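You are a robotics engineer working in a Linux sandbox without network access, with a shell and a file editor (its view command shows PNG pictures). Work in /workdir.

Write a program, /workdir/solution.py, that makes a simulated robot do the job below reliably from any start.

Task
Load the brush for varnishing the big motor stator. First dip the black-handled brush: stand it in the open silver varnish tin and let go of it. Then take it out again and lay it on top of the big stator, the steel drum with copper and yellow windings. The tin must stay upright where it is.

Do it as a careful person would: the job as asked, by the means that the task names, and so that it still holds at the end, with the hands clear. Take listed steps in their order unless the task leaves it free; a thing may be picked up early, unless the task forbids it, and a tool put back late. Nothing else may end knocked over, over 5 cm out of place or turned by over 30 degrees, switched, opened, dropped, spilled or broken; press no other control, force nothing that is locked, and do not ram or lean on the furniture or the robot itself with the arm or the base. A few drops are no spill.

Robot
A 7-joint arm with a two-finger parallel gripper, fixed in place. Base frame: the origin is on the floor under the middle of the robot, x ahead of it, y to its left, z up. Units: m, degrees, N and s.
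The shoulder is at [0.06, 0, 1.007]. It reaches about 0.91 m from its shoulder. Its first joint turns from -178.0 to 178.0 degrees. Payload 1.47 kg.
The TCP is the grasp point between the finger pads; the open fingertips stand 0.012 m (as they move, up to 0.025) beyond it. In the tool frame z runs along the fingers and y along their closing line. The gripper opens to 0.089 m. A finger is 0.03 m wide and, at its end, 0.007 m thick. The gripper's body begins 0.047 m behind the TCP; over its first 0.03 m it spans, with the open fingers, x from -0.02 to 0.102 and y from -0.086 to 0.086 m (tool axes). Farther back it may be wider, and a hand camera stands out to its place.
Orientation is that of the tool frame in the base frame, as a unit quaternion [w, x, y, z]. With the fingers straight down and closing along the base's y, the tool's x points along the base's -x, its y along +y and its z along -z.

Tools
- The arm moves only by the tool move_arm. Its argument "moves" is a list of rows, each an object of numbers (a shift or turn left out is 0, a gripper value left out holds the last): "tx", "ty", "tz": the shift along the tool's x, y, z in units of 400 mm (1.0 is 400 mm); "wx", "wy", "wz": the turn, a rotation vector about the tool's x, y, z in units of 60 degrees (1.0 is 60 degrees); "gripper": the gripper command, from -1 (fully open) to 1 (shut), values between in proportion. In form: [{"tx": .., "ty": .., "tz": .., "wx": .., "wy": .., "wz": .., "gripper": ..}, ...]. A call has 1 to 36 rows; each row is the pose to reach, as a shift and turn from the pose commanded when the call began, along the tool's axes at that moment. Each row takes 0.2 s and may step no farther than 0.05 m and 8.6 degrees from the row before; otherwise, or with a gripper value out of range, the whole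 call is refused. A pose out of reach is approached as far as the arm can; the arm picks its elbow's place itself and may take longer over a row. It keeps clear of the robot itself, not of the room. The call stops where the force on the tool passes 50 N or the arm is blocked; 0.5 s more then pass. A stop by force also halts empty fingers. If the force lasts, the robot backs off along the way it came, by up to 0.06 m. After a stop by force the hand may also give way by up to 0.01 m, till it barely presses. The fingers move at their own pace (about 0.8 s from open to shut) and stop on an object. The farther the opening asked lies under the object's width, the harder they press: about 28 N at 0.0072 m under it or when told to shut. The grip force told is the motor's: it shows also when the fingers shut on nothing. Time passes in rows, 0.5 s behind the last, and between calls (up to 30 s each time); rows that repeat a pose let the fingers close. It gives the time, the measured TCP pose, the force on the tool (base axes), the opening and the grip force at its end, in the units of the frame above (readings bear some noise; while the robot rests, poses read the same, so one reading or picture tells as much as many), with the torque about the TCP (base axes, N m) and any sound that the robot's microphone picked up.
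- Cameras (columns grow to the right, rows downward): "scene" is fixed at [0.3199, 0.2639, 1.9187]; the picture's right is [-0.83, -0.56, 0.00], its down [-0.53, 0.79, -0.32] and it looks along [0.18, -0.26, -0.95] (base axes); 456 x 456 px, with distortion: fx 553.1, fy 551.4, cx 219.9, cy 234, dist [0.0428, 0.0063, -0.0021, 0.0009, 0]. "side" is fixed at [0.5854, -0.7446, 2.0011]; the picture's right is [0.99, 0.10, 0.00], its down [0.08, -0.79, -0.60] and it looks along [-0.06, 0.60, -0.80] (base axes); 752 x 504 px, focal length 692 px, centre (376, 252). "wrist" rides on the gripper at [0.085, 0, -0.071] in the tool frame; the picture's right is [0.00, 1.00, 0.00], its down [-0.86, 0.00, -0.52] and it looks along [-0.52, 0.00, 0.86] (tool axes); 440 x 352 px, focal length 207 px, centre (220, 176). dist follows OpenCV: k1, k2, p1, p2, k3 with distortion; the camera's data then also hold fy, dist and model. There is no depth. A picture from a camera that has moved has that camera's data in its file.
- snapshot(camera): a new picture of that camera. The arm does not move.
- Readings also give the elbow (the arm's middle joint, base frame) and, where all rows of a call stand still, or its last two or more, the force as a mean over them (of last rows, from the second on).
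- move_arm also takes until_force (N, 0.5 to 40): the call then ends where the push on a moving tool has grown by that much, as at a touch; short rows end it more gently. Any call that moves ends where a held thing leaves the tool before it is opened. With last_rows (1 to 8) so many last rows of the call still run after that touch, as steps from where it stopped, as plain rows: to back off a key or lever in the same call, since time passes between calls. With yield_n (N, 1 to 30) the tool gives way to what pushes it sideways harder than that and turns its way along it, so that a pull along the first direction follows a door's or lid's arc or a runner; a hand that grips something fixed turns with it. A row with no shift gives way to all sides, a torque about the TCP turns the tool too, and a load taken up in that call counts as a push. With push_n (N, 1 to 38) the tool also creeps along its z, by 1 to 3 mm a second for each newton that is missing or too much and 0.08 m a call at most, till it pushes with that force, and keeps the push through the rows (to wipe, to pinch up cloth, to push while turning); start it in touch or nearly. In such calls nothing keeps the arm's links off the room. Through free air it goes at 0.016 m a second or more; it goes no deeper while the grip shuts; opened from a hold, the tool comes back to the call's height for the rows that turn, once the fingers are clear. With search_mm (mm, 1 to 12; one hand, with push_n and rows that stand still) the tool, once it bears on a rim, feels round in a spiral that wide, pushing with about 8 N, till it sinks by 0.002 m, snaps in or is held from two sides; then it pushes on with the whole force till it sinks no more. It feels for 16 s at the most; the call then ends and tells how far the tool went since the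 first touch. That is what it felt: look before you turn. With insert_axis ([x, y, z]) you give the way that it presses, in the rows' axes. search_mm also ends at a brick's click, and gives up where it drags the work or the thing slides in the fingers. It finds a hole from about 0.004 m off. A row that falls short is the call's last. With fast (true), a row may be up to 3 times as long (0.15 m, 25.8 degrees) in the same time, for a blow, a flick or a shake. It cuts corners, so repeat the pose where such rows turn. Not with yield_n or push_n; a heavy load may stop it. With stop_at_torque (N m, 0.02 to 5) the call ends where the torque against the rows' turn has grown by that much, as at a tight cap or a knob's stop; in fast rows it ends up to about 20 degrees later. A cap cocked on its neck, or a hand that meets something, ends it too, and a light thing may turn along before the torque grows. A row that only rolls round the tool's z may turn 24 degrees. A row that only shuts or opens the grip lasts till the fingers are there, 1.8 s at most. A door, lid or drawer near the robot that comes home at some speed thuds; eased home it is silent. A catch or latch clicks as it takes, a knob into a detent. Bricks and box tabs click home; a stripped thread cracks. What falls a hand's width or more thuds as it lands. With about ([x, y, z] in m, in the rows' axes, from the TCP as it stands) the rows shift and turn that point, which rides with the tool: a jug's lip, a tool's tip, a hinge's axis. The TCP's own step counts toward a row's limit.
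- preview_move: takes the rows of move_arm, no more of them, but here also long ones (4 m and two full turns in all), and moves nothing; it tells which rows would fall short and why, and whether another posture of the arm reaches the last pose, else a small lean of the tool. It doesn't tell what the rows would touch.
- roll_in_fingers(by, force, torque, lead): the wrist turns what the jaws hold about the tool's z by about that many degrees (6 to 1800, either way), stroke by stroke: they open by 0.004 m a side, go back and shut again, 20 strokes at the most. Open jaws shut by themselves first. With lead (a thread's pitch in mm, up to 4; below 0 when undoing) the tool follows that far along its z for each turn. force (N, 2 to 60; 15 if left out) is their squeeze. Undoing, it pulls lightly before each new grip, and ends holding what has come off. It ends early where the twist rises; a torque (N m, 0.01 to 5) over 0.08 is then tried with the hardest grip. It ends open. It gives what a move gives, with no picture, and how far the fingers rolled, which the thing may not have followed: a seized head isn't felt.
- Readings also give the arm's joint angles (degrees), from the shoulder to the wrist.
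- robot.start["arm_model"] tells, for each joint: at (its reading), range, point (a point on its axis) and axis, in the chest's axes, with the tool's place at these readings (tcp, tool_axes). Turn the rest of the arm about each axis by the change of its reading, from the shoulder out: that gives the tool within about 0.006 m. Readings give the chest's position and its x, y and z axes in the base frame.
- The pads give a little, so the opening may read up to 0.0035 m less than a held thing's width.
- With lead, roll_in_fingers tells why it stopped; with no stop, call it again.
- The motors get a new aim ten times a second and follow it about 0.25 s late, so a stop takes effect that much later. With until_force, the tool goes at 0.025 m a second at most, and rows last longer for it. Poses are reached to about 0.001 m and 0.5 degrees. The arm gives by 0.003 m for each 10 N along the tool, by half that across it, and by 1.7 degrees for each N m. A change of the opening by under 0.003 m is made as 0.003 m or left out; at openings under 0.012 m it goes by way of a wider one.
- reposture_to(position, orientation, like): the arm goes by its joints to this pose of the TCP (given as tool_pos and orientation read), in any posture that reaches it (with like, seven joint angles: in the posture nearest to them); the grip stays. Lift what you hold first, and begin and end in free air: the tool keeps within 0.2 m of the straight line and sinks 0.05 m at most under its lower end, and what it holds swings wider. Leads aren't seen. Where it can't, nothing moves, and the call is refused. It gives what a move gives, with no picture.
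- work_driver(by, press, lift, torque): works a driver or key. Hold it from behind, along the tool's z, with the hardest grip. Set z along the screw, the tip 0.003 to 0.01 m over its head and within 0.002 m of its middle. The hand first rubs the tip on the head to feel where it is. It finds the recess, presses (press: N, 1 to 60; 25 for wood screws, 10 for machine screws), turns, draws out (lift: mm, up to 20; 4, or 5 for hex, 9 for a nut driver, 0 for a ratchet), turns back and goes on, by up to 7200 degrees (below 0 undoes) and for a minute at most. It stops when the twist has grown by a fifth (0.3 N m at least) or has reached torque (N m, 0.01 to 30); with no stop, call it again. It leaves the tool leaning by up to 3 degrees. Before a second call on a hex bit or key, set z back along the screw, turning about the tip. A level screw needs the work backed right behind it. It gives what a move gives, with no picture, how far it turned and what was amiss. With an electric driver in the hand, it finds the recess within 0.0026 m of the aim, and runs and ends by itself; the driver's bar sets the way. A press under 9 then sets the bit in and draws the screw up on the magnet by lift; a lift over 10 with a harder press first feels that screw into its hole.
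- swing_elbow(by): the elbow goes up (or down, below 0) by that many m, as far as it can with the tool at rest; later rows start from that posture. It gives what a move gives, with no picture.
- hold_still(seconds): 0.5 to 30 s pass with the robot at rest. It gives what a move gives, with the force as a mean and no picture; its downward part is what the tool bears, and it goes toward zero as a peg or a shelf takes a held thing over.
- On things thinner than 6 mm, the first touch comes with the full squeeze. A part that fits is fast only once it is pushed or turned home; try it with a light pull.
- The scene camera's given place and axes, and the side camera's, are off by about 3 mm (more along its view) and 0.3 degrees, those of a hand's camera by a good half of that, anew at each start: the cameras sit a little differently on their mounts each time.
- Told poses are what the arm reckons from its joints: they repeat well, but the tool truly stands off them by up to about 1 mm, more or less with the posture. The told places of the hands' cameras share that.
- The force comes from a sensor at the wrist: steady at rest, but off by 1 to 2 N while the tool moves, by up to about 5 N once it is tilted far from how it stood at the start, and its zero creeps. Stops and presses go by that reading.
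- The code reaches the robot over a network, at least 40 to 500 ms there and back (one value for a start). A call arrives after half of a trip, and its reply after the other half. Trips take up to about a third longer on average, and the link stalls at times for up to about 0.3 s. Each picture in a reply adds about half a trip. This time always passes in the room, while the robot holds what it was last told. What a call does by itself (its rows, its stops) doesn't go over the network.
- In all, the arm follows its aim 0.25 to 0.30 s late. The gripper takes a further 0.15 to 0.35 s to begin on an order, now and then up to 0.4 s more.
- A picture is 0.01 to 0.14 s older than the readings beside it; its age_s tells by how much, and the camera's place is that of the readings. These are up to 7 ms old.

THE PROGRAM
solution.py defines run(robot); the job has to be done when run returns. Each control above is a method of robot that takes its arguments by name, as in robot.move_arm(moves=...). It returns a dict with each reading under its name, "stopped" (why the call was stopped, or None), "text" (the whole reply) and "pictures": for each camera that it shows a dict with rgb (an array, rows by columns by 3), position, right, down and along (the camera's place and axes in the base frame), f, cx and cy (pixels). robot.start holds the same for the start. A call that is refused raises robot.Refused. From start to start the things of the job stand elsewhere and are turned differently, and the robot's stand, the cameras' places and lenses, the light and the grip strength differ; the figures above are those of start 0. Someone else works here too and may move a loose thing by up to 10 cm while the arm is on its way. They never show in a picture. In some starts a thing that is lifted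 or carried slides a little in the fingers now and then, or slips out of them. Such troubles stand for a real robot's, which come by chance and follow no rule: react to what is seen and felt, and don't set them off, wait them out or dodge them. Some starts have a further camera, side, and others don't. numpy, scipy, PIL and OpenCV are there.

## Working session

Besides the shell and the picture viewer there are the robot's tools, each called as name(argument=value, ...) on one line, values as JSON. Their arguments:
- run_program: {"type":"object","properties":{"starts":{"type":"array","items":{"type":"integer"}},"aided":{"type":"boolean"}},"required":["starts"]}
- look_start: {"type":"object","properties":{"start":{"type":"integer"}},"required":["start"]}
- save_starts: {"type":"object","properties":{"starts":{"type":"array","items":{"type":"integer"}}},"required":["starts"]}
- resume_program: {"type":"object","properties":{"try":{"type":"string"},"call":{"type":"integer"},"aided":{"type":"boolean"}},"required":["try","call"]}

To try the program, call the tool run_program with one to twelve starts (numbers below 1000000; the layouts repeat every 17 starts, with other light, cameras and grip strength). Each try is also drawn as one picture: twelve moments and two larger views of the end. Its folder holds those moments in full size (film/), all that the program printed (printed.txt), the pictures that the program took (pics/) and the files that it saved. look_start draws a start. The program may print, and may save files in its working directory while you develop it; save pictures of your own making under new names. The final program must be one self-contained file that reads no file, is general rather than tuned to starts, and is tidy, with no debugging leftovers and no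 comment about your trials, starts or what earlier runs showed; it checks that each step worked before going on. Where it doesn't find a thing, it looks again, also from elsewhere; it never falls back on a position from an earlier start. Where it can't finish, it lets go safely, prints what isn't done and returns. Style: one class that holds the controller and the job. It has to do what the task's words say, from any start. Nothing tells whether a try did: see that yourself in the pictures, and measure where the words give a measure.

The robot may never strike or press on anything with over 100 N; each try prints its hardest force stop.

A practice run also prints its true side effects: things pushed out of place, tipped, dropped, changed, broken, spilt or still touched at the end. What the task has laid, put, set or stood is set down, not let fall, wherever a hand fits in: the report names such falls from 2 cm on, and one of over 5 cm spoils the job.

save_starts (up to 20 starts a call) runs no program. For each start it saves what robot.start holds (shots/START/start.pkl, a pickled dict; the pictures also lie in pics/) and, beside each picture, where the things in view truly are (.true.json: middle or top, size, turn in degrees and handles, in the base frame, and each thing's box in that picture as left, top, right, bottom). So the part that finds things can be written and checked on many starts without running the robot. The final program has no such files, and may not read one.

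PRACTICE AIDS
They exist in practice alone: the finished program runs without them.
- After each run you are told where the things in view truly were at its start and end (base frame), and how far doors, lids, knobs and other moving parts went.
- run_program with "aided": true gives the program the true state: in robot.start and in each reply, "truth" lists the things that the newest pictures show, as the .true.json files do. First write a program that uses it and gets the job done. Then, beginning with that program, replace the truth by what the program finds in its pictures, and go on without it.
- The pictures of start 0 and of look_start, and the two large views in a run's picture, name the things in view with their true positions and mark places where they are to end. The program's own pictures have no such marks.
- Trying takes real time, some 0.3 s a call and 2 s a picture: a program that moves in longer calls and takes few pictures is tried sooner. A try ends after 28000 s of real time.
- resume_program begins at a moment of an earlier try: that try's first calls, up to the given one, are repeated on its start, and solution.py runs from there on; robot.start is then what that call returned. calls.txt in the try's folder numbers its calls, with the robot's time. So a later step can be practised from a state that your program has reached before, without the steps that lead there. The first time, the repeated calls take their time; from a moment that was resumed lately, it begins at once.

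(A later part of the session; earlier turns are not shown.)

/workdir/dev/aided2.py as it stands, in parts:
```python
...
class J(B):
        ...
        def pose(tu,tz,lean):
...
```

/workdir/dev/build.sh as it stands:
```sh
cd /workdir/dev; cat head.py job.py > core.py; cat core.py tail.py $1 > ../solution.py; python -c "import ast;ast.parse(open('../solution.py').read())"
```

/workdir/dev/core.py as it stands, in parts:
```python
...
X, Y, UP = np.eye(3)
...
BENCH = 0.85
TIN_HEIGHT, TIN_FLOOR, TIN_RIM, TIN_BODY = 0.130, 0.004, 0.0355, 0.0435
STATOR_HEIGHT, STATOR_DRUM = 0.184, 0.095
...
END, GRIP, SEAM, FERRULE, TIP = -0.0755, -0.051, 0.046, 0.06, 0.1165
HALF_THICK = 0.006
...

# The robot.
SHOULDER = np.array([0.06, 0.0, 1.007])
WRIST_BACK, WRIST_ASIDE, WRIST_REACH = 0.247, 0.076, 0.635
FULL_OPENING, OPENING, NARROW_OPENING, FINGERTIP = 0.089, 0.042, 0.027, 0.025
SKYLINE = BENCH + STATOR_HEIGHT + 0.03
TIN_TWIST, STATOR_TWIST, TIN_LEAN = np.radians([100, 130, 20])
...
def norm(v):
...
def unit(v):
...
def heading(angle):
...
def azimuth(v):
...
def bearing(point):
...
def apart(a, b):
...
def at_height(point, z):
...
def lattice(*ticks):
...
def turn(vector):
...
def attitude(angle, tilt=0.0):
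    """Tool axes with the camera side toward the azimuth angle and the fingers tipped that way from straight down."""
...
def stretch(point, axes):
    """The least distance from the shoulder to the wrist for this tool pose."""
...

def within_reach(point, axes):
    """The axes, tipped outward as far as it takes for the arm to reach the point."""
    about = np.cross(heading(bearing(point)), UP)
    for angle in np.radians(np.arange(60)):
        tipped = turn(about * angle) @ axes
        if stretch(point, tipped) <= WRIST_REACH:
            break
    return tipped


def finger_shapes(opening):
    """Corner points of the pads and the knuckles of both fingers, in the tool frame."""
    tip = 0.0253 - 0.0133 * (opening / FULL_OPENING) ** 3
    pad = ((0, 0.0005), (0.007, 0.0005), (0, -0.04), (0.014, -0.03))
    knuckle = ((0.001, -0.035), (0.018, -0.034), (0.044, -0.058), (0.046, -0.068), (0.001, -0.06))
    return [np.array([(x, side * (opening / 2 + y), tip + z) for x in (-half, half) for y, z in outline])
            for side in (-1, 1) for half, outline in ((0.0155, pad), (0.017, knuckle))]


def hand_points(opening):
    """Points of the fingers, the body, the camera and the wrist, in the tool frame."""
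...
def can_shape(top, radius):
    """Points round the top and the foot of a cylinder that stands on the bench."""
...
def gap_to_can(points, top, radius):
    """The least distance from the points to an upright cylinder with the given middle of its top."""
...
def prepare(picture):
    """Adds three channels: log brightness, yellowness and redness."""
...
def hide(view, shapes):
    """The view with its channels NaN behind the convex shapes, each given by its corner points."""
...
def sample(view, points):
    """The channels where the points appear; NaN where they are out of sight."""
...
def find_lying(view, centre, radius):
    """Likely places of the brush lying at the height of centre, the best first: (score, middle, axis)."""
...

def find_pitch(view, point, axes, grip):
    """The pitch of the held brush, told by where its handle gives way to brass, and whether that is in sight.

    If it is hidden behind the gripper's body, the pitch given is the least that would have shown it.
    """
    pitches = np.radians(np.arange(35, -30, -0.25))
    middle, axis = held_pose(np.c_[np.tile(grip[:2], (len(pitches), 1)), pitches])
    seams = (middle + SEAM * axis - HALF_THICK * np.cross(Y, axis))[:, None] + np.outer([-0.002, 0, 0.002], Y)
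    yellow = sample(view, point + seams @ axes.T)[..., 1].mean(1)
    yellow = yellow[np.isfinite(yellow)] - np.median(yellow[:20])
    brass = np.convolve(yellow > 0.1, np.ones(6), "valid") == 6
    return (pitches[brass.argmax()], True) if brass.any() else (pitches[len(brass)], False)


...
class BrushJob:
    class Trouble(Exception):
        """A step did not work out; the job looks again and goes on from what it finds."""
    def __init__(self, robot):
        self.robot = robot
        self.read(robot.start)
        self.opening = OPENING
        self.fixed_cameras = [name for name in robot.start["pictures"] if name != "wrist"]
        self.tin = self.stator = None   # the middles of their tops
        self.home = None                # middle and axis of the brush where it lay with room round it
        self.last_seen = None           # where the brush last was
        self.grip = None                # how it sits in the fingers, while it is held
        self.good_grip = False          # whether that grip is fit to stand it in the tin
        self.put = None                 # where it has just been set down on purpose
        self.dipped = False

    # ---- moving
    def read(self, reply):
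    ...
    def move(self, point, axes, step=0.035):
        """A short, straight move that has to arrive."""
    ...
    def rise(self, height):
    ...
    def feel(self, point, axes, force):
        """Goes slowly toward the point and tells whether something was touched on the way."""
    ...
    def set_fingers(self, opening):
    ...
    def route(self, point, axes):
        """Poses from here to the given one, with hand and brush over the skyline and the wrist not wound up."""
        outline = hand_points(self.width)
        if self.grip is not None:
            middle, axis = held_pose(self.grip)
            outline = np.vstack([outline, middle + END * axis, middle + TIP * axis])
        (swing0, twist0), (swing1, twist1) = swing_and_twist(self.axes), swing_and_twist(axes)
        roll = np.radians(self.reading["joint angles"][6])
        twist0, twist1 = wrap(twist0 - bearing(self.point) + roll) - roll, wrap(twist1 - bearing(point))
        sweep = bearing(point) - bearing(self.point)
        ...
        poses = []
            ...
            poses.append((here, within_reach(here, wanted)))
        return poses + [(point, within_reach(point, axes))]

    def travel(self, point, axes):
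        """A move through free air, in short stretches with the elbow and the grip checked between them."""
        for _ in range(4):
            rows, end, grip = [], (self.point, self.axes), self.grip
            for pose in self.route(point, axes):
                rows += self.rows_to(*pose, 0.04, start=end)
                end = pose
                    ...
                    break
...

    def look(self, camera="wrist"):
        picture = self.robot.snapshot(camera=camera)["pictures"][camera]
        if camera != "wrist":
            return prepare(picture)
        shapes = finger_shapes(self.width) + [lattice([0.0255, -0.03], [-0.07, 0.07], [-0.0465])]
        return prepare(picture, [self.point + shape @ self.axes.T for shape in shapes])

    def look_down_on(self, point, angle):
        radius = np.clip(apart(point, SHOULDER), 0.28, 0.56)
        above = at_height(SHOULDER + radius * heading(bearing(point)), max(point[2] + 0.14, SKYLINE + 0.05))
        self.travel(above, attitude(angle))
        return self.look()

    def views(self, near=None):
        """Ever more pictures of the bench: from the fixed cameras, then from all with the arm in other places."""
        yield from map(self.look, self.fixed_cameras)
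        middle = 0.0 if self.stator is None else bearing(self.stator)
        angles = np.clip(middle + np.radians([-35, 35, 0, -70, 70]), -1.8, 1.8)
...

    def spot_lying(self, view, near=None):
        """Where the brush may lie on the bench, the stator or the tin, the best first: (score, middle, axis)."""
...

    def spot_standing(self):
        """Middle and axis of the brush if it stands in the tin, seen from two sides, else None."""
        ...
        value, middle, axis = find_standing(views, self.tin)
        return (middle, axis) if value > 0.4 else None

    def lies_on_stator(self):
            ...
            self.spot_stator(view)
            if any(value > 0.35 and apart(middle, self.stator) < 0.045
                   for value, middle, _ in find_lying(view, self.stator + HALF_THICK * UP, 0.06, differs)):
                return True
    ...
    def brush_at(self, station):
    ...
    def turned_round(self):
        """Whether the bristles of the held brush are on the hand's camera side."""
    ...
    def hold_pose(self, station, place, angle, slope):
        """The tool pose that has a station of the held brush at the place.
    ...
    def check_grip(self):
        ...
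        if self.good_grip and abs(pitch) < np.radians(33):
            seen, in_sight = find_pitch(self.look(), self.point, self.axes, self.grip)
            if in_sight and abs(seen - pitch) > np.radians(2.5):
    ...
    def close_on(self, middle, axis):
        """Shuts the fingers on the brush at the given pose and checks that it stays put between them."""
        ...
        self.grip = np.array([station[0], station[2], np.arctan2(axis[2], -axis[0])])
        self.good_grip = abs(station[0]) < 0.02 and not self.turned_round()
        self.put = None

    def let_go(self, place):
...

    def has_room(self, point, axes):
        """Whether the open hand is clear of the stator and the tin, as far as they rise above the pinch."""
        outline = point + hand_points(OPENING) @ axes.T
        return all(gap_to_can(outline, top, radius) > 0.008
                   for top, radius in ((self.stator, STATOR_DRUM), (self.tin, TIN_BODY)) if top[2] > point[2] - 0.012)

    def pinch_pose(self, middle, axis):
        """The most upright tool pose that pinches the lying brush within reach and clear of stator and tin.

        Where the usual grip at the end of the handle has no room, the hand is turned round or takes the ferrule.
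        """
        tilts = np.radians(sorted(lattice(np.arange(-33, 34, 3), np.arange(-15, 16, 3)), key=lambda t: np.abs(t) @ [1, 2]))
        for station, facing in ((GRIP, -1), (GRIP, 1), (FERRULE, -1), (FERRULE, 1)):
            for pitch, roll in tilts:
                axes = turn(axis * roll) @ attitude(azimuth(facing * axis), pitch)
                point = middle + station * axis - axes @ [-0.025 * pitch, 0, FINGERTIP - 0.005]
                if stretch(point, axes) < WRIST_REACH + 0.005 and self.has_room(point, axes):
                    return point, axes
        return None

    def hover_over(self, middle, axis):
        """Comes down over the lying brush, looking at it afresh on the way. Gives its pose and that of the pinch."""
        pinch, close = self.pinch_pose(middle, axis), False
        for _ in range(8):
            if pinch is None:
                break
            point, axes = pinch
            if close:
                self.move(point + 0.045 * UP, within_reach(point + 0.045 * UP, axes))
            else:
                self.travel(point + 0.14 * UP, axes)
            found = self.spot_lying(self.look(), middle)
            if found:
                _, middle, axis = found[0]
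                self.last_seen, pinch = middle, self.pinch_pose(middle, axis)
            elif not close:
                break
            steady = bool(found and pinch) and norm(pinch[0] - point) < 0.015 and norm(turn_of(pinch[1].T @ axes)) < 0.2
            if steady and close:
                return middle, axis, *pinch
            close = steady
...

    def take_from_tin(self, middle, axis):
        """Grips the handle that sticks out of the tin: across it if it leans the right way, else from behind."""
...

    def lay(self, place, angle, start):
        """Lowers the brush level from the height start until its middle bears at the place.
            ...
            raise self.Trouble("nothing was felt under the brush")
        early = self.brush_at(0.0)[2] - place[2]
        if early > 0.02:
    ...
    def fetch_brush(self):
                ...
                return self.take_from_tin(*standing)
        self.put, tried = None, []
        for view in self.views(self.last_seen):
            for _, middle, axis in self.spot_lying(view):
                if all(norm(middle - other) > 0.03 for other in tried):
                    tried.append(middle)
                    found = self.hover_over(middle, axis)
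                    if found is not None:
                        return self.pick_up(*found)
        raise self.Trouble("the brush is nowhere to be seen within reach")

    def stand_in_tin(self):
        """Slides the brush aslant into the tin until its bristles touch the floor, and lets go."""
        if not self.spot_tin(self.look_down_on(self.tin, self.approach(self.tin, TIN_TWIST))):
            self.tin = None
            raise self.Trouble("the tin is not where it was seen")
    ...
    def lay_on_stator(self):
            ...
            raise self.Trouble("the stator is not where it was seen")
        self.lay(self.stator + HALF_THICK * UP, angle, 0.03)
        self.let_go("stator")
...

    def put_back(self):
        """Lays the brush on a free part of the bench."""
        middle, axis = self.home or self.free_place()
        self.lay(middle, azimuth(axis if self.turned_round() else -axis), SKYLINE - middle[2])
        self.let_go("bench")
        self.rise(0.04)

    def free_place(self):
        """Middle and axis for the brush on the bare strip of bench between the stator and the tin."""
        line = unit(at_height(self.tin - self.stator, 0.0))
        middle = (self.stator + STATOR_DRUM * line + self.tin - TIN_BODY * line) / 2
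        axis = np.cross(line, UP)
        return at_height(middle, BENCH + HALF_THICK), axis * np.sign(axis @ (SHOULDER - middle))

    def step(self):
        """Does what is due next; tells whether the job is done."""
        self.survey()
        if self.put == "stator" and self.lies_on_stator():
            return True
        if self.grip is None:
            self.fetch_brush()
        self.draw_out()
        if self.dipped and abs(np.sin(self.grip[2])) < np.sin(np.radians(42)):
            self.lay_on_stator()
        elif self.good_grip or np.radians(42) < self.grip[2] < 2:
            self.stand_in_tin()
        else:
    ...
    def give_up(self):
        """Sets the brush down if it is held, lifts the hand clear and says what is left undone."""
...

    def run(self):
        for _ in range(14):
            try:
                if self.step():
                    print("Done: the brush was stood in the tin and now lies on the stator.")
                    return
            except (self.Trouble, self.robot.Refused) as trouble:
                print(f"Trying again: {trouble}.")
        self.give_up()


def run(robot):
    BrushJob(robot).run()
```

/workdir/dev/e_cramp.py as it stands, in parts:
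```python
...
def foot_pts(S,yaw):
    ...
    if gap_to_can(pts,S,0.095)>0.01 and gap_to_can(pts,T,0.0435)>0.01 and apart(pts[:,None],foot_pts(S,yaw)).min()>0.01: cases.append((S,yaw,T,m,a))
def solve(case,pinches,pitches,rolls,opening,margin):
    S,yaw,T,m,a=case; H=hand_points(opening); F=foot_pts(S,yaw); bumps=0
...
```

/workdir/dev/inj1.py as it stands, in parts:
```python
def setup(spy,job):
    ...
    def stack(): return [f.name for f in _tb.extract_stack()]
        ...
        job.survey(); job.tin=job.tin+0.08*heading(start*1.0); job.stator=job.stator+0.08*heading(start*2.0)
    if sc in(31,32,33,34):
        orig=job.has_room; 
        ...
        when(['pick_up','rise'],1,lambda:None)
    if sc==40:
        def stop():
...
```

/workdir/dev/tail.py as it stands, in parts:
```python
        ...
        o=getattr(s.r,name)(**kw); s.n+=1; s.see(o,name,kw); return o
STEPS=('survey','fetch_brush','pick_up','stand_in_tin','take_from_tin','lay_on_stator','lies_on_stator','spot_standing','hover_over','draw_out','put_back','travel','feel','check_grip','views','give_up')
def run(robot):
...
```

```bash
cd /workdir/dev && python - <<'E'
h=open('job.py').read()
def sub(a,b,new):
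    global h
    i=h.index(a); h=h[:i]+new+h[h.index(b,i):]
def rep(a,b):
    global h
    assert a in h,a
    h=h.replace(a,b)
rep("        self.put = None                 # where it has just been set down on purpose\n","        self.put = None                 # where it has just been set down on purpose\n        self.blocked = []               # ways of pinching it in which the hand met something\n")
sub('    def look(self, camera="wrist"):','    def views(','''    def look(self, camera="wrist"):
        view = prepare(self.robot.snapshot(camera=camera)["pictures"][camera])
        shapes = finger_shapes(self.width) + [lattice([0.0255, -0.03], [-0.07, 0.07], [-0.0465])]
        return hide(view, [self.point + shape @ self.axes.T for shape in shapes])

    def look_down_on(self, point, angle):
        """A picture from above, with the point in the part that the fingers leave free."""
        height = max(point[2] + 0.14, SKYLINE + 0.05)
        for axes in tipped_outward(point, attitude(angle)):
            sight, eye = axes @ SIGHT, axes @ CAMERA
            post = point + sight * (height + eye[2] - point[2]) / sight[2] - eye
            if stretch(post, axes) <= WRIST_REACH:
                break
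        self.travel(post, axes)
        return self.look()

''')
sub('    def spot_lying(','    def spot_standing(','''    def cans(self):
        return (self.stator, STATOR_DRUM), (self.tin, TIN_BODY)

    def spot_lying(self, view, near, least):
        """Where the brush may lie on the bench, the stator or the tin, the best first: (middle, axis)."""
        centre, radius = (self.stator, 0.55) if near is None else (near, 0.15)
        bench = hide(view, [can_shape(*can) for can in self.cans()])
        found = find_lying(bench, at_height(centre, BENCH + HALF_THICK), radius)
        for top, size in self.cans():
            if apart(centre, top) < size + radius:
                places = find_lying(view, top + HALF_THICK * UP, size + 0.02)
                found += [place for place in places if apart(place[1], top) < size + 0.01]
        return [place[1:] for place in sorted(found, key=lambda place: -place[0]) if place[0] > least]

    def confirm_lying(self, middle, axis):
        """Middle and axis of the brush as seen from right above, if it lies at or near the given place."""
        for _ in range(3):
            found = self.spot_lying(self.look_down_on(middle + 0.02 * axis, azimuth(-axis)), middle, 0.42)
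            if not found:
                break
            if norm(found[0][0] - middle) < 0.04 and found[0][1] @ axis > 0.9:
                return found[0]
            middle, axis = found[0]
        return None

''')
rep("return (middle, axis) if value > 0.4 else None","return (middle, axis) if value > 0.66 else None")
rep("if any(value > 0.35 and apart(middle, self.stator) < 0.045","if any(value > 0.45 and apart(middle, self.stator) < 0.045")
rep("find_lying(view, self.stator + HALF_THICK * UP, 0.06, differs)","find_lying(view, self.stator + HALF_THICK * UP, 0.06)")
rep("find_pitch(self.look(), self.point, self.axes, self.grip)","find_pitch(self.look(), self.point, self.axes, self.grip, self.width)")
rep("""        self.good_grip = abs(station[0]) < 0.02 and not self.turned_round()
        self.put = None
""","""        self.good_grip = abs(station[0]) < 0.02 and abs(self.grip[2]) < np.radians(33)
        self.put, self.blocked = None, []
""")
sub('    def has_room(','    def take_from_tin(','''    def has_room(self, point, axes):
        """Whether the pose is within reach, with the open hand clear of the stator and the tin beside it."""
        outline = point + hand_points(OPENING) @ axes.T
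        return stretch(point, axes) < WRIST_REACH + 0.005 and all(
            gap_to_can(outline, top, radius) > 0.006 for top, radius in self.cans() if top[2] > point[2] - 0.012)

    def pinch_pose(self, middle, axis, way):
        """The most upright tool pose with room that pinches the lying brush in the given way, else None."""
        station, facing = way
        tilts = sorted(lattice(np.arange(-30, 55, 3), np.arange(-15, 16, 3)), key=lambda tilt: np.abs(tilt) @ [1, 2])
        for pitch, roll in np.radians(tilts):
            axes = turn(axis * roll) @ attitude(azimuth(facing * axis), pitch)
            point = middle + station * axis - axes @ [-0.025 * np.clip(pitch, -0.5, 0.5), 0, FINGERTIP - 0.005]
            if self.has_room(point, axes):
                return point, axes
        return None

    def come_down(self, point, axes, way):
        """Feels down to the pose. If something is in the way, this way of pinching is not tried again."""
        if self.feel(point, axes, 4) and self.point[2] > point[2] + 0.003:
            self.blocked.append(way)
            raise self.Trouble("the hand met something beside the brush")

    def pick_up(self, middle, axis):
        """Lowers the fingertips astride the lying brush until they touch what it lies on, and lifts it."""
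        way = next((way for way in PINCHES if way not in self.blocked and self.pinch_pose(middle, axis, way)), None)
        if way is None:
            self.blocked = []
            raise self.Trouble("the hand has no room where the brush lies")
        point, axes = self.pinch_pose(middle, axis, way)
        self.travel(point + 0.07 * UP, axes, descend=False)
        self.come_down(point + 0.045 * UP, axes, way)
        view = self.look()
        if np.isfinite(sample(view, middle + np.outer([END, FERRULE], axis)[None])).all():
            found = [place for place in self.spot_lying(view, middle, 0.3) if norm(place[0] - middle) < 0.015]
            pinch = found and found[0][1] @ axis > 0.98 and self.pinch_pose(*found[0], way)
            if not pinch:
                raise self.Trouble("the brush is no longer where it was seen")
            (middle, axis), (point, axes) = found[0], pinch
        self.come_down(point + 0.022 * UP, axes, way)
        self.feel(point - 0.007 * UP, axes, 3)
        if self.point[2] > point[2] + 0.014:
            self.blocked.append(way)
            raise self.Trouble("the fingers met something beside the brush")
        # The open fingers may stand on something higher than the brush does; close beside it they get further down.
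        self.move(self.point + 0.002 * UP, axes)
        self.set_fingers(NARROW_OPENING)
        self.feel(point - 0.007 * UP, axes, 3)
        self.close_on(middle, axis)
        self.rise(0.03)

''')
sub('    def travel(self, point, axes):','            rows, end, grip','''    def travel(self, point, axes, descend=True):
        """A move through free air, in short stretches with the elbow and the grip checked between them.

        Unless it may descend, it ends over the skyline above the point.
        """
        for _ in range(4):
''')
rep("            for pose in self.route(point, axes):\n","            for pose in self.route(point, axes) + [(point, within_reach(point, axes))] * descend:\n")
rep("        return poses + [(point, within_reach(point, axes))]\n","        return poses\n")
rep('"""Poses from here to the given one, with hand and brush over the skyline and the wrist not wound up."""','"""Poses from here toward the given one, with hand and brush over the skyline and the wrist not wound up."""')
sub('    def lay(self, place, angle, start):','        early = self.brush_at(0.0)','''    def level_pose(self, place, angle):
        """The tool pose that holds the brush level with its middle at the place and the camera side toward angle."""
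        return self.hold_pose(0.0, place, angle, np.pi * self.turned_round())

    def lay(self, place, angle):
        """Lowers the brush level from the skyline until it bears at the place."""
        self.travel(*self.level_pose(place + 0.03 * UP, angle), descend=False)
        point, axes = self.level_pose(place - 0.012 * UP, angle)
        if not self.feel(point, within_reach(point, axes), 2):
            raise self.Trouble("nothing was felt under the brush")
''')
rep("self.lay(self.stator + HALF_THICK * UP, angle, 0.03)","self.lay(self.stator + HALF_THICK * UP, angle)")
sub('        self.put, tried = None, []','    def stand_in_tin(','''        self.put, tried = None, []
        for view in self.views(self.last_seen):
            for middle, axis in self.spot_lying(view, None, 0.33)[:3]:
                if all(norm(middle - other) > 0.03 for other in tried):
                    tried.append(middle)
                    found = self.confirm_lying(middle, axis)
                    if found is not None:
                        self.last_seen = found[0]
                        if self.home is None and found[0][2] < BENCH + 0.05:
                            self.home = found[0]
                        return self.pick_up(*found)
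        raise self.Trouble("the brush is nowhere to be seen")

''')
sub('    def put_back(self):','    def step(self):','''    def put_back(self):
        """Lays the brush on a bare part of the bench, to take it again with a better grip."""
        self.lay(*self.free_place())
        self.let_go("bench")
        self.rise(0.04)

    def free_place(self):
        """A place and the hand's azimuth for the brush, with room to let go of it and to pinch it the usual way.

        It is where the brush lay at first, or else the strip between the stator and the tin.
        """
        home, along = self.home
        line = unit(at_height(self.tin - self.stator, 0.0))
        strip = at_height(self.stator + STATOR_DRUM * line + self.tin - TIN_BODY * line, 2 * home[2]) / 2
        across = np.cross(line, UP)
        options = [(home, along), (home + (END + TIP) * along, -along), (strip, across), (strip, -across)]
        options = [(middle, axis, azimuth(axis if self.turned_round() else -axis)) for middle, axis in options]

        def merit(option):
            middle, axis, angle = option
            pinch = self.pinch_pose(middle, axis, PINCHES[0])
            return self.has_room(*self.level_pose(middle, angle)), bool(pinch) and pinch[1][2, 2] < -0.87

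        return max(options, key=merit)[::2]

''')
rep("""                        if self.home is None and found[0][2] < BENCH + 0.05:
                            self.home = found[0]
""","""                        self.home = self.home or (at_height(found[0], BENCH + HALF_THICK), found[1])
""")
rep("# middle and axis of the brush where it lay with room round it","# middle and axis of the brush where it lay at first")
sub('    def run(self):','def run(robot)','''    def run(self):
        troubles = []
        for _ in range(24):
            try:
                if self.step():
                    print("Done: the brush was stood in the tin and now lies on the stator.")
                    return
            except (self.Trouble, self.robot.Refused) as trouble:
                print(f"Setback: {trouble}.")
                troubles.append(str(trouble))
                if troubles.count(troubles[-1]) > 4:
                    break
        self.give_up()


''')
open('job.py','w').write(h)
h=open('head.py').read()
sub('def within_reach(','def finger_shapes','''def tipped_outward(point, axes):
    """The axes, tipped ever farther so that the fingers point away from the shoulder."""
    about = np.cross(heading(bearing(point)), UP)
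    return (turn(about * angle) @ axes for angle in np.radians(np.arange(60)))


def within_reach(point, axes):
    """The axes, tipped outward as far as it takes for the arm to reach the point."""
    for tipped in tipped_outward(point, axes):
        if stretch(point, tipped) <= WRIST_REACH:
            break
    return tipped


''')
rep("SKYLINE = BENCH","CAMERA, SIGHT = np.array([0.085, 0.0, -0.071]), np.array([-0.28, 0.0, 0.96])\nSKYLINE = BENCH")
rep("\n\n# The robot.","\n# Ways to pinch it, the usual one first: a station, and whether the bristles are on the hand's camera side.\nPINCHES = [(GRIP, -1), (GRIP, 1), (FERRULE, -1), (FERRULE, 1)]\n\n# The robot.")
rep("def find_pitch(view, point, axes, grip):","def find_pitch(view, point, axes, grip, width):")
rep("    seams = (middle + SEAM * axis - HALF_THICK * np.cross(Y, axis))","    face = np.interp(width, [0.013, 0.0185], [0.0125, HALF_THICK])     # a narrow grip has the brush on edge\n    seams = (middle + SEAM * axis - face * np.cross(Y, axis))")
open('head.py','w').write(h)
E
sed -i "s/'hover_over','draw_out'/'confirm_lying','draw_out'/" tail.py
python - <<'E'
s=open('/workdir/dev/inj1.py').read()
i=s.index("    if sc in(31,32,33,34):"); j=s.index("    if sc==40:")
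s=s[:i]+'''    if sc in(31,32,33): job.blocked=PINCHES[:sc-30]
    if sc==34:
        def hook(s,name,kw):
            if not st['done'] and 'feel' in stack() and 'stand_in_tin' in stack(): st['done']=True; job.good_grip=False; raise job.Trouble('test')
        spy.hook=hook
'''+s[j:]
open('/workdir/dev/inj1.py','w').write(s)
E
bash build.sh inj1.py; python -m pyflakes core.py 2>&1 | head; awk 'length>120' core.py
```

```text
python3.13: No module named pyflakes
        print("Not done: the brush was not " + ("" if self.dipped else "stood in the tin, nor ") + "laid on the stator.")
```

run_program(starts=[13000,15000,16000,17000,12000,31000,32001,34002], aided=true)

```text
start 13000: the program ran to its end; ended at 132 s after 73 calls; force stops 0; side effects: varnish brush was dropped, not set down; varnish brush was let fall 22 cm into its place; picture: runs/018_start13000/film.png
truly, at the start (base frame, m): varnish brush middle [0.268, -0.56, 0.856], turned 82.0 degrees; large motor stator middle [0.454, -0.443, 0.944], turned -84.0 degrees; varnish brush bristles middle [0.281, -0.467, 0.856], turned to 0.2 degrees (shut -40.0, open 40.0)
truly, at the end (base frame, m): varnish brush middle [0.474, -0.268, 0.86], turned 112.0 degrees; large motor stator middle [0.454, -0.443, 0.944], turned -84.0 degrees; varnish tin middle [0.506, -0.182, 0.915], turned -7.0 degrees; varnish brush bristles middle [0.439, -0.181, 0.855], turned to 0.3 degrees (shut -40.0, open 40.0); cardboard sheet middle [0.485, -0.442, 0.852], turned -97.0 degrees; fibre slot drift middle [0.512, -0.04, 0.853], turned -43.0 degrees; wire lacing hook middle [0.439, -0.043, 0.855], turned 166.0 degrees; small screwdriver middle [0.402, 0.01, 0.86], turned -178.0 degrees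; spliced lead middle [0.75, -0.33, 0.853], turned -78.0 degrees; varnish tin lid middle [0.75, -0.14, 0.857], turned -90.0 degrees; wooden tamping stick middle [0.424, 0.041, 0.861], turned -172.0 degrees; steel pin punch middle [0.745, -0.46, 0.855], turned -7.0 degrees; gas lighter middle [0.423, 0.082, 0.855], turned -178.0 degrees; blue wire offcut middle [0.487, -0.62, 0.855], turned 146.0 degrees
truly, parts that move: varnish brush bristles turns from -40 (shut) to 40 (open) degrees: 0.2 at the start, 0 to 0.3 on the way, 0.3 at the end; combination pliers handle turns from 0 (shut) to 32 (open) degrees: -0 at the start, -0 to -0 on the way, -0 at the end; small red pliers handle turns from 0 (shut) to 32 (open) degrees: 0 at the start, 0 to 0 on the way, 0 at the end; lighter button slides from 0 (shut) to 4 (open) mm: -0 at the start, -0 to -0 on the way, -0 at the end; diagonal pliers handle turns from 0 (shut) to 32 (open) degrees: 0 at the start, 0 to 0 on the way, 0 at the end

start 15000: the program ran to its end; ended at 125 s after 83 calls; force stops 0; side effects: none; picture: runs/018_start15000/film.png
truly, at the start (base frame, m): varnish brush middle [0.555, -0.227, 0.856], turned -58.0 degrees; large motor stator middle [0.564, 0.008, 0.944], turned -38.0 degrees; varnish tin middle [0.418, 0.248, 0.915], turned -59.0 degrees; cardboard sheet middle [0.585, 0.031, 0.852], turned -52.0 degrees; wire lacing hook middle [0.27, 0.28, 0.855], turned -149.0 degrees
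truly, at the end (base frame, m): varnish brush middle [0.564, 0.009, 1.04], turned 51.0 degrees; large motor stator middle [0.564, 0.009, 0.944], turned -38.0 degrees; varnish brush bristles middle [0.623, 0.082, 1.041], turned to -0.1 degrees (shut -40.0, open 40.0); cardboard sheet middle [0.585, 0.031, 0.852], turned -52.0 degrees; blue wire offcut middle [0.712, -0.094, 0.855], turned -169.0 degrees; blue wire offcut middle [0.695, -0.12, 0.853], turned 175.0 degrees; varnish tin middle [0.418, 0.248, 0.915], turned -59.0 degrees; blue wire offcut middle [0.703, -0.146, 0.851], turned 137.0 degrees; small red pliers handle middle [0.811, -0.1, 0.855], turned to 0.0 degrees (shut 0.0, open 32.0); steel pin punch middle [0.781, 0.202, 0.855], turned 38.0 degrees; small red pliers middle [0.825, -0.09, 0.855], turned 101.0 degrees; wooden stirring stick middle [0.83, 0.156, 0.854], turned 28.0 degrees; spliced lead middle [0.693, 0.297, 0.853], turned -33.0 degrees; tangled copper wad middle [0.93, 0.027, 0.899], turned -84.0 degrees
truly, parts that move: varnish brush bristles turns from -40 (shut) to 40 (open) degrees: 0.2 at the start, -1.4 to 0.3 on the way, -0.1 at the end; small red pliers handle turns from 0 (shut) to 32 (open) degrees: 0 at the start, 0 to 0 on the way, 0 at the end; combination pliers handle turns from 0 (shut) to 32 (open) degrees: -0 at the start, -0 to -0 on the way, -0 at the end; lighter button slides from 0 (shut) to 4 (open) mm: -0 at the start, -0 to -0 on the way, -0 at the end; diagonal pliers handle turns from 0 (shut) to 32 (open) degrees: 0 at the start, 0 to 0 on the way, 0 at the end

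start 16000: the program ran to its end; ended at 133 s after 85 calls; force stops 0; side effects: none; picture: runs/018_start16000/film.png
truly, at the start (base frame, m): varnish brush middle [0.651, -0.193, 0.856], turned 119.0 degrees; large motor stator middle [0.634, 0.079, 0.944], turned -38.0 degrees; varnish tin middle [0.332, 0.167, 0.915], turned 98.0 degrees; wire lacing hook middle [0.341, 0.351, 0.855], turned -149.0 degrees
truly, at the end (base frame, m): varnish brush middle [0.631, 0.073, 1.04], turned 58.0 degrees; varnish tin top [0.332, 0.167, 0.854], turned 98.0 degrees; large motor stator middle [0.634, 0.079, 0.944], turned -38.0 degrees; varnish brush bristles middle [0.68, 0.152, 1.04], turned to 0.2 degrees (shut -40.0, open 40.0); cardboard sheet middle [0.656, 0.101, 0.852], turned -52.0 degrees; blue wire offcut middle [0.782, -0.023, 0.855], turned -169.0 degrees; blue wire offcut middle [0.766, -0.049, 0.853], turned 175.0 degrees; blue wire offcut middle [0.774, -0.075, 0.851], turned 137.0 degrees; varnish tin middle [0.332, 0.167, 0.915], turned 98.0 degrees; small red pliers handle middle [0.882, -0.029, 0.855], turned to 0.0 degrees (shut 0.0, open 32.0); steel pin punch middle [0.852, 0.273, 0.855], turned 38.0 degrees; small red pliers middle [0.896, -0.02, 0.855], turned 101.0 degrees; wooden stirring stick middle [0.901, 0.227, 0.854], turned 28.0 degrees; spliced lead middle [0.764, 0.368, 0.853], turned -33.0 degrees
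truly, parts that move: varnish brush bristles turns from -40 (shut) to 40 (open) degrees: 0.2 at the start, -2 to 0.3 on the way, 0.2 at the end; small red pliers handle turns from 0 (shut) to 32 (open) degrees: 0 at the start, 0 to 0 on the way, 0 at the end; combination pliers handle turns from 0 (shut) to 32 (open) degrees: -0 at the start, -0 to -0 on the way, -0 at the end; small steel pliers handle turns from 0 (shut) to 32 (open) degrees: -0 at the start, -0 to -0 on the way, -0 at the end; diagonal pliers handle turns from 0 (shut) to 32 (open) degrees: 0 at the start, 0 to 0 on the way, 0 at the end; lighter button slides from 0 (shut) to 4 (open) mm: -0 at the start, -0 to -0 on the way, -0 at the end

start 17000: the program ran to its end; ended at 157 s after 95 calls; force stops 0; side effects: none; picture: runs/018_start17000/film.png
truly, at the start (base frame, m): varnish brush middle [0.61, -0.207, 0.856], turned -7.0 degrees; large motor stator middle [0.564, 0.079, 0.944], turned -38.0 degrees; varnish tin middle [0.277, 0.187, 0.915], turned -113.0 degrees; wire lacing hook middle [0.27, 0.351, 0.855], turned -149.0 degrees; small screwdriver middle [0.206, 0.362, 0.86], turned -133.0 degrees; wooden tamping stick middle [0.2, 0.4, 0.861], turned -127.0 degrees; fibre slot drift middle [0.32, 0.404, 0.853], turned 2.0 degrees; gas lighter middle [0.171, 0.427, 0.855], turned -133.0 degrees
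truly, at the end (base frame, m): varnish brush middle [0.56, 0.078, 1.04], turned 59.0 degrees; large motor stator middle [0.564, 0.079, 0.944], turned -38.0 degrees; varnish brush bristles middle [0.608, 0.158, 1.04], turned to -0.2 degrees (shut -40.0, open 40.0); cardboard sheet middle [0.585, 0.101, 0.852], turned -52.0 degrees; blue wire offcut middle [0.712, -0.023, 0.855], turned -169.0 degrees; blue wire offcut middle [0.695, -0.049, 0.853], turned 175.0 degrees; blue wire offcut middle [0.703, -0.075, 0.851], turned 137.0 degrees; varnish tin middle [0.277, 0.187, 0.915], turned -113.0 degrees; small red pliers handle middle [0.811, -0.029, 0.855], turned to 0.0 degrees (shut 0.0, open 32.0); steel pin punch middle [0.781, 0.273, 0.855], turned 38.0 degrees; small red pliers middle [0.825, -0.02, 0.855], turned 101.0 degrees; wooden stirring stick middle [0.83, 0.227, 0.854], turned 28.0 degrees; spliced lead middle [0.691, 0.372, 0.853], turned -27.0 degrees
truly, parts that move: small red pliers handle turns from 0 (shut) to 32 (open) degrees: 0 at the start, 0 to 0 on the way, 0 at the end; varnish brush bristles turns from -40 (shut) to 40 (open) degrees: 0.2 at the start, -1.3 to 0.3 on the way, -0.2 at the end; combination pliers handle turns from 0 (shut) to 32 (open) degrees: -0 at the start, -0 to -0 on the way, -0 at the end; small steel pliers handle turns from 0 (shut) to 32 (open) degrees: -0 at the start, -0 to -0 on the way, -0 at the end; diagonal pliers handle turns from 0 (shut) to 32 (open) degrees: 0 at the start, 0 to 0 on the way, 0 at the end; lighter button slides from 0 (shut) to 4 (open) mm: -0 at the start, -0 to -0 on the way, -0 at the end

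start 12000: the program ran to its end; ended at 217 s after 130 calls; force stops 0; side effects: none; picture: runs/018_start12000/film.png
truly, at the start (base frame, m): varnish brush middle [0.611, -0.296, 0.856], turned 127.0 degrees; large motor stator middle [0.599, -0.027, 0.944], turned -38.0 degrees; varnish tin middle [0.495, 0.276, 0.915], turned -44.0 degrees; cardboard sheet middle [0.621, -0.005, 0.852], turned -52.0 degrees; wire lacing hook middle [0.305, 0.245, 0.855], turned -149.0 degrees; fibre slot drift middle [0.355, 0.298, 0.853], turned 2.0 degrees; small screwdriver middle [0.242, 0.256, 0.86], turned -133.0 degrees; wooden tamping stick middle [0.235, 0.294, 0.861], turned -127.0 degrees
truly, at the end (base frame, m): varnish brush middle [0.597, -0.029, 1.04], turned 44.0 degrees; large motor stator middle [0.599, -0.027, 0.944], turned -38.0 degrees; varnish brush bristles middle [0.664, 0.036, 1.04], turned to 0.2 degrees (shut -40.0, open 40.0); cardboard sheet middle [0.621, -0.005, 0.852], turned -52.0 degrees; blue wire offcut middle [0.747, -0.129, 0.855], turned -169.0 degrees; blue wire offcut middle [0.731, -0.155, 0.853], turned 175.0 degrees; blue wire offcut middle [0.739, -0.181, 0.851], turned 137.0 degrees; varnish tin middle [0.495, 0.276, 0.915], turned -44.0 degrees; small red pliers handle middle [0.847, -0.135, 0.855], turned to 0.0 degrees (shut 0.0, open 32.0); steel pin punch middle [0.816, 0.167, 0.855], turned 38.0 degrees; small red pliers middle [0.86, -0.125, 0.855], turned 101.0 degrees; wooden stirring stick middle [0.865, 0.121, 0.854], turned 28.0 degrees; spliced lead middle [0.728, 0.262, 0.853], turned -33.0 degrees; tangled copper wad middle [0.966, -0.008, 0.899], turned -84.0 degrees
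truly, parts that move: varnish brush bristles turns from -40 (shut) to 40 (open) degrees: 0.2 at the start, 0.1 to 0.3 on the way, 0.2 at the end; small red pliers handle turns from 0 (shut) to 32 (open) degrees: 0 at the start, 0 to 0 on the way, 0 at the end; combination pliers handle turns from 0 (shut) to 32 (open) degrees: -0 at the start, -0 to -0 on the way, -0 at the end; small steel pliers handle turns from 0 (shut) to 32 (open) degrees: -0 at the start, -0 to -0 on the way, -0 at the end; lighter button slides from 0 (shut) to 4 (open) mm: -0 at the start, -0 to -0 on the way, -0 at the end

start 31000: the program ran to its end; ended at 152 s after 94 calls; force stops 0; side effects: none; picture: runs/018_start31000/film.png
truly, at the start (base frame, m): varnish brush middle [0.54, -0.075, 0.856], turned 108.0 degrees; large motor stator middle [0.599, 0.115, 0.944], turned -38.0 degrees; varnish brush bristles middle [0.512, 0.014, 0.857], turned to -0.3 degrees (shut -40.0, open 40.0)
truly, at the end (base frame, m): varnish brush middle [0.597, 0.115, 1.04], turned 62.0 degrees; large motor stator middle [0.599, 0.115, 0.944], turned -38.0 degrees; varnish brush bristles middle [0.641, 0.198, 1.041], turned to -0.0 degrees (shut -40.0, open 40.0); cardboard sheet middle [0.621, 0.137, 0.852], turned -52.0 degrees; blue wire offcut middle [0.747, 0.012, 0.855], turned -169.0 degrees; blue wire offcut middle [0.731, -0.013, 0.853], turned 175.0 degrees; blue wire offcut middle [0.739, -0.04, 0.851], turned 137.0 degrees; varnish tin middle [0.327, 0.221, 0.915], turned 66.0 degrees; small red pliers handle middle [0.847, 0.007, 0.855], turned to 0.0 degrees (shut 0.0, open 32.0); steel pin punch middle [0.816, 0.308, 0.855], turned 38.0 degrees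; small red pliers middle [0.86, 0.016, 0.855], turned 101.0 degrees; wooden stirring stick middle [0.865, 0.263, 0.854], turned 28.0 degrees; spliced lead middle [0.728, 0.403, 0.853], turned -33.0 degrees
truly, parts that move: varnish brush bristles turns from -40 (shut) to 40 (open) degrees: -0.3 at the start, -0.4 to 0.3 on the way, -0 at the end; combination pliers handle turns from 0 (shut) to 32 (open) degrees: -0 at the start, -0 to -0 on the way, -0 at the end; small red pliers handle turns from 0 (shut) to 32 (open) degrees: 0 at the start, 0 to 0 on the way, 0 at the end; lighter button slides from 0 (shut) to 4 (open) mm: -0 at the start, -0 to -0 on the way, -0 at the end; diagonal pliers handle turns from 0 (shut) to 32 (open) degrees: 0 at the start, 0 to 0 on the way, 0 at the end

start 32001: the program ran to its end; ended at 191 s after 100 calls; force stops 0; side effects: none; picture: runs/018_start32001/film.png
truly, at the start (base frame, m): varnish brush middle [0.679, -0.18, 0.856], turned 35.0 degrees; large motor stator middle [0.634, 0.079, 0.944], turned -38.0 degrees
truly, at the end (base frame, m): varnish brush middle [0.636, 0.081, 1.04], turned 58.0 degrees; large motor stator middle [0.634, 0.08, 0.944], turned -38.0 degrees; varnish brush bristles middle [0.686, 0.16, 1.041], turned to -0.1 degrees (shut -40.0, open 40.0); cardboard sheet middle [0.656, 0.102, 0.852], turned -52.0 degrees; blue wire offcut middle [0.782, -0.023, 0.855], turned -169.0 degrees; varnish tin middle [0.433, 0.255, 0.915], turned -61.0 degrees; blue wire offcut middle [0.766, -0.049, 0.853], turned 174.0 degrees; blue wire offcut middle [0.774, -0.075, 0.851], turned 137.0 degrees; small red pliers handle middle [0.882, -0.029, 0.855], turned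 to 0.0 degrees (shut 0.0, open 32.0); steel pin punch middle [0.852, 0.273, 0.855], turned 38.0 degrees; small red pliers middle [0.896, -0.019, 0.855], turned 101.0 degrees; wooden stirring stick middle [0.901, 0.227, 0.854], turned 28.0 degrees; spliced lead middle [0.764, 0.368, 0.853], turned -33.0 degrees
truly, parts that move: varnish brush bristles turns from -40 (shut) to 40 (open) degrees: 0.2 at the start, -0.6 to 0.3 on the way, -0.1 at the end; combination pliers handle turns from 0 (shut) to 32 (open) degrees: -0 at the start, -0 to -0 on the way, -0 at the end; small red pliers handle turns from 0 (shut) to 32 (open) degrees: 0 at the start, 0 to 0 on the way, 0 at the end; lighter button slides from 0 (shut) to 4 (open) mm: -0 at the start, -0 to -0 on the way, -0 at the end; diagonal pliers handle turns from 0 (shut) to 32 (open) degrees: 0 at the start, 0 to 0 on the way, 0 at the end

start 34002: the program ran to its end; ended at 156 s after 104 calls; force stops 0; side effects: none; picture: runs/018_start34002/film.png
truly, at the start (base frame, m): varnish brush middle [0.606, -0.252, 0.856], turned 47.0 degrees; varnish tin top [0.284, 0.163, 0.854], turned 128.0 degrees; large motor stator middle [0.528, 0.044, 0.944], turned -38.0 degrees
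truly, at the end (base frame, m): varnish brush middle [0.529, 0.043, 1.04], turned 57.0 degrees; large motor stator middle [0.528, 0.044, 0.944], turned -38.0 degrees; varnish brush bristles middle [0.58, 0.121, 1.041], turned to -0.0 degrees (shut -40.0, open 40.0); cardboard sheet middle [0.55, 0.066, 0.852], turned -52.0 degrees; blue wire offcut middle [0.676, -0.058, 0.855], turned -169.0 degrees; blue wire offcut middle [0.66, -0.084, 0.853], turned 175.0 degrees; blue wire offcut middle [0.668, -0.11, 0.851], turned 137.0 degrees; varnish tin middle [0.284, 0.163, 0.915], turned 128.0 degrees; small red pliers handle middle [0.776, -0.064, 0.855], turned to 0.0 degrees (shut 0.0, open 32.0); steel pin punch middle [0.746, 0.238, 0.855], turned 38.0 degrees; small red pliers middle [0.79, -0.055, 0.855], turned 101.0 degrees; wooden stirring stick middle [0.795, 0.192, 0.854], turned 28.0 degrees; spliced lead middle [0.657, 0.333, 0.853], turned -33.0 degrees; tangled copper wad middle [0.895, 0.063, 0.899], turned -84.0 degrees
truly, parts that move: varnish brush bristles turns from -40 (shut) to 40 (open) degrees: 0.2 at the start, -1.8 to 0.3 on the way, -0 at the end; combination pliers handle turns from 0 (shut) to 32 (open) degrees: -0 at the start, -0 to -0 on the way, -0 at the end; small red pliers handle turns from 0 (shut) to 32 (open) degrees: 0 at the start, 0 to 0 on the way, 0 at the end; small steel pliers handle turns from 0 (shut) to 32 (open) degrees: -0 at the start, -0 to -0 on the way, -0 at the end; lighter button slides from 0 (shut) to 4 (open) mm: -0 at the start, -0 to -0 on the way, -0 at the end; diagonal pliers handle turns from 0 (shut) to 32 (open) degrees: 0 at the start, 0 to 0 on the way, 0 at the end
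```

```bash
cd /workdir/dev && python ls.py 018 | sed "s/\['stand_in_tin', 'travel'\] //g; s/\['lay_on_stator', 'travel'\] //g" | cut -c1-600
```

```text
018_start12000 t216.6 ez1.16 SC12 L15; hold[-51   1  20]; <drop>; #32 SLIDE[-34 -42 264]; #33 SLIDE[-300  -44  184]; Setback: the brush slipped out of the fingers.; hold[54  0 39]; hold[-52   1  20]; hold[-55   0  15]; Done
018_start13000 t131.6 ez1.2 SC13 L12; hold[-55   0  20]; <drop>; #27 SLIDE[-174  -14  267]; #28 SLIDE[-267  -17  152]; Setback: the brush slipped out of the fingers.; Setback: the hand has no room where the brush lies.; Setback: the hand has no room where the brush lies.; Setback: the hand has no room where the brush lies.; Setback: the hand has no room where the brush lies.; Setback: the hand has no room where the brush lies.; Not done: the brush was not stood in the tin, nor laid
018_start15000 t125.1 ez1.25 SC15 L6; hold[-49   0  22]; hold[-60  -1  15]; <drop>; #54 SLIDE[-205    3   44]; #55 SLIDE[-210  107   92]; Setback: the brush slipped out of the fingers.; hold[-60  -1  13]; Done
018_start16000 t132.6 ez1.17 SC16 L3; hold[-54   0  19]; hold[-61   0  13]; <drop>; #57 heard': 'thud'}; #57 SLIDE[-157  100  278]; #58 SLIDE[ 66 175 296]; Setback: the brush slipped out of the fingers.; hold[-48   0  18]; Done
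018_start17000 t156.8 ez1.09 SC17 L0; hold[-54   0  19]; hold[-59  -1  14]; <drop>; #64 heard': 'thud, thud'}; #64 SLIDE[-433   -4  310]; #65 SLIDE[-526   -6  237]; Setback: the brush slipped out of the fingers.; hold[37  0 52]; #90 ['lay_on_stator', 'feel'] SLIDE[39  0 49]; Done
018_start31000 t151.4 ez1.25 SC31 L9; hold[53  1 19]; hold[-51  -2  19]; hold[-58  -2  14]; Done
018_start32001 t190.8 ez1.15 SC32 L7; hold[58  0 19]; hold[-50   0  19]; hold[-62   0  15]; Done
018_start34002 t155.9 ez1.23 SC34 L2; hold[-51   1  20]; Setback: test.; hold[-51   0  19]; hold[-58   0  15]; Done
```

```bash
cd /workdir/dev && python - <<'E'
s=open('e_cramp.py').read()
s=s[:s.index('def solve')]+'''
real=[((0.454,-0.443),-84,(0.506,-0.182),(0.474,-0.268),112),((0.443,0.506),7,(0.171,0.337),(0.199,0.397),164),((0.565,0.01),-38,(0.418,0.248),(0.475,0.209),85),((0.634,0.08),-38,(0.433,0.255),(0.513,0.226),101),((0.599,0.044),-38,(0.421,0.241),(0.514,0.221),104)]
cases=[(at_height(S,1.034),np.radians(y),at_height(T,0.98),at_height(m,0.856),heading(np.radians(a))) for S,y,T,m,a in real]+cases
def solve(case,pinches,yaws,opening,margin):
    S,yaw,T,m,a=case; H=hand_points(opening); F=foot_pts(S,yaw)[::10]; bumps=0
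    tilts=np.radians(sorted(lattice(np.arange(-30,55,6),np.arange(-15,16,5),yaws),key=lambda t:np.abs(t)@[1,2,2]))
    for i,(st,f) in enumerate(pinches):
        for p,r,y in tilts:
            b=turn(UP*y)@a; axes=turn(b*r)@attitude(azimuth(f*b),p); pt=m+st*a-axes@[-0.025*np.clip(p,-.5,.5),0,0.02]
            if stretch(pt,axes)>WRIST_REACH+0.005: continue
            O=pt+H@axes.T
            if min(gap_to_can(O,S,0.095),gap_to_can(O,T,0.0435))>margin:
                low=O[O[:,2]<1.025]
                if apart(low[:,None],F).min()<0.012: bumps+=1; break
                return i,bumps
    return -1,bumps
import collections
P4=[(GRIP,-1),(GRIP,1),(FERRULE,-1),(FERRULE,1)]; PM=P4+[(s,f) for s in(-0.02,0.01,0.035) for f in(-1,1)]
for name,args in dict(now=(P4,[0],0.042,0.006),more=(PM,[0],0.042,0.006),small=(PM,[0],0.034,0.003),yaw=(P4,[-20,0,20],0.042,0.006),yaw2=(P4,[-30,-15,0,15,30],0.046,0.006),both=(PM,[-20,0,20],0.042,0.006)).items():
    r=[solve(c,*args) for c in cases]; print(name,r[:5],'none',sum(x[0]<0 for x in r),'of',len(r),'bumps',sum(x[1]>0 for x in r))
'''
open('e_cramp.py','w').write(s)
E
time python e_cramp.py
```

```text
now [(-1, 0), (0, 0), (-1, 0), (-1, 0), (2, 1)] none 17 of 155 bumps 21
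more [(-1, 0), (0, 0), (-1, 0), (-1, 0), (2, 1)] none 16 of 155 bumps 21
small [(-1, 0), (0, 0), (0, 0), (2, 0), (2, 1)] none 11 of 155 bumps 24
yaw [(-1, 0), (0, 0), (0, 0), (-1, 0), (2, 2)] none 12 of 155 bumps 21
yaw2 [(-1, 0), (0, 0), (0, 0), (-1, 0), (2, 2)] none 15 of 155 bumps 21
both [(-1, 0), (0, 0), (0, 0), (-1, 0), (2, 2)] none 10 of 155 bumps 21
real	0m30.940s
user	0m31.018s
sys	0m0.059s
```

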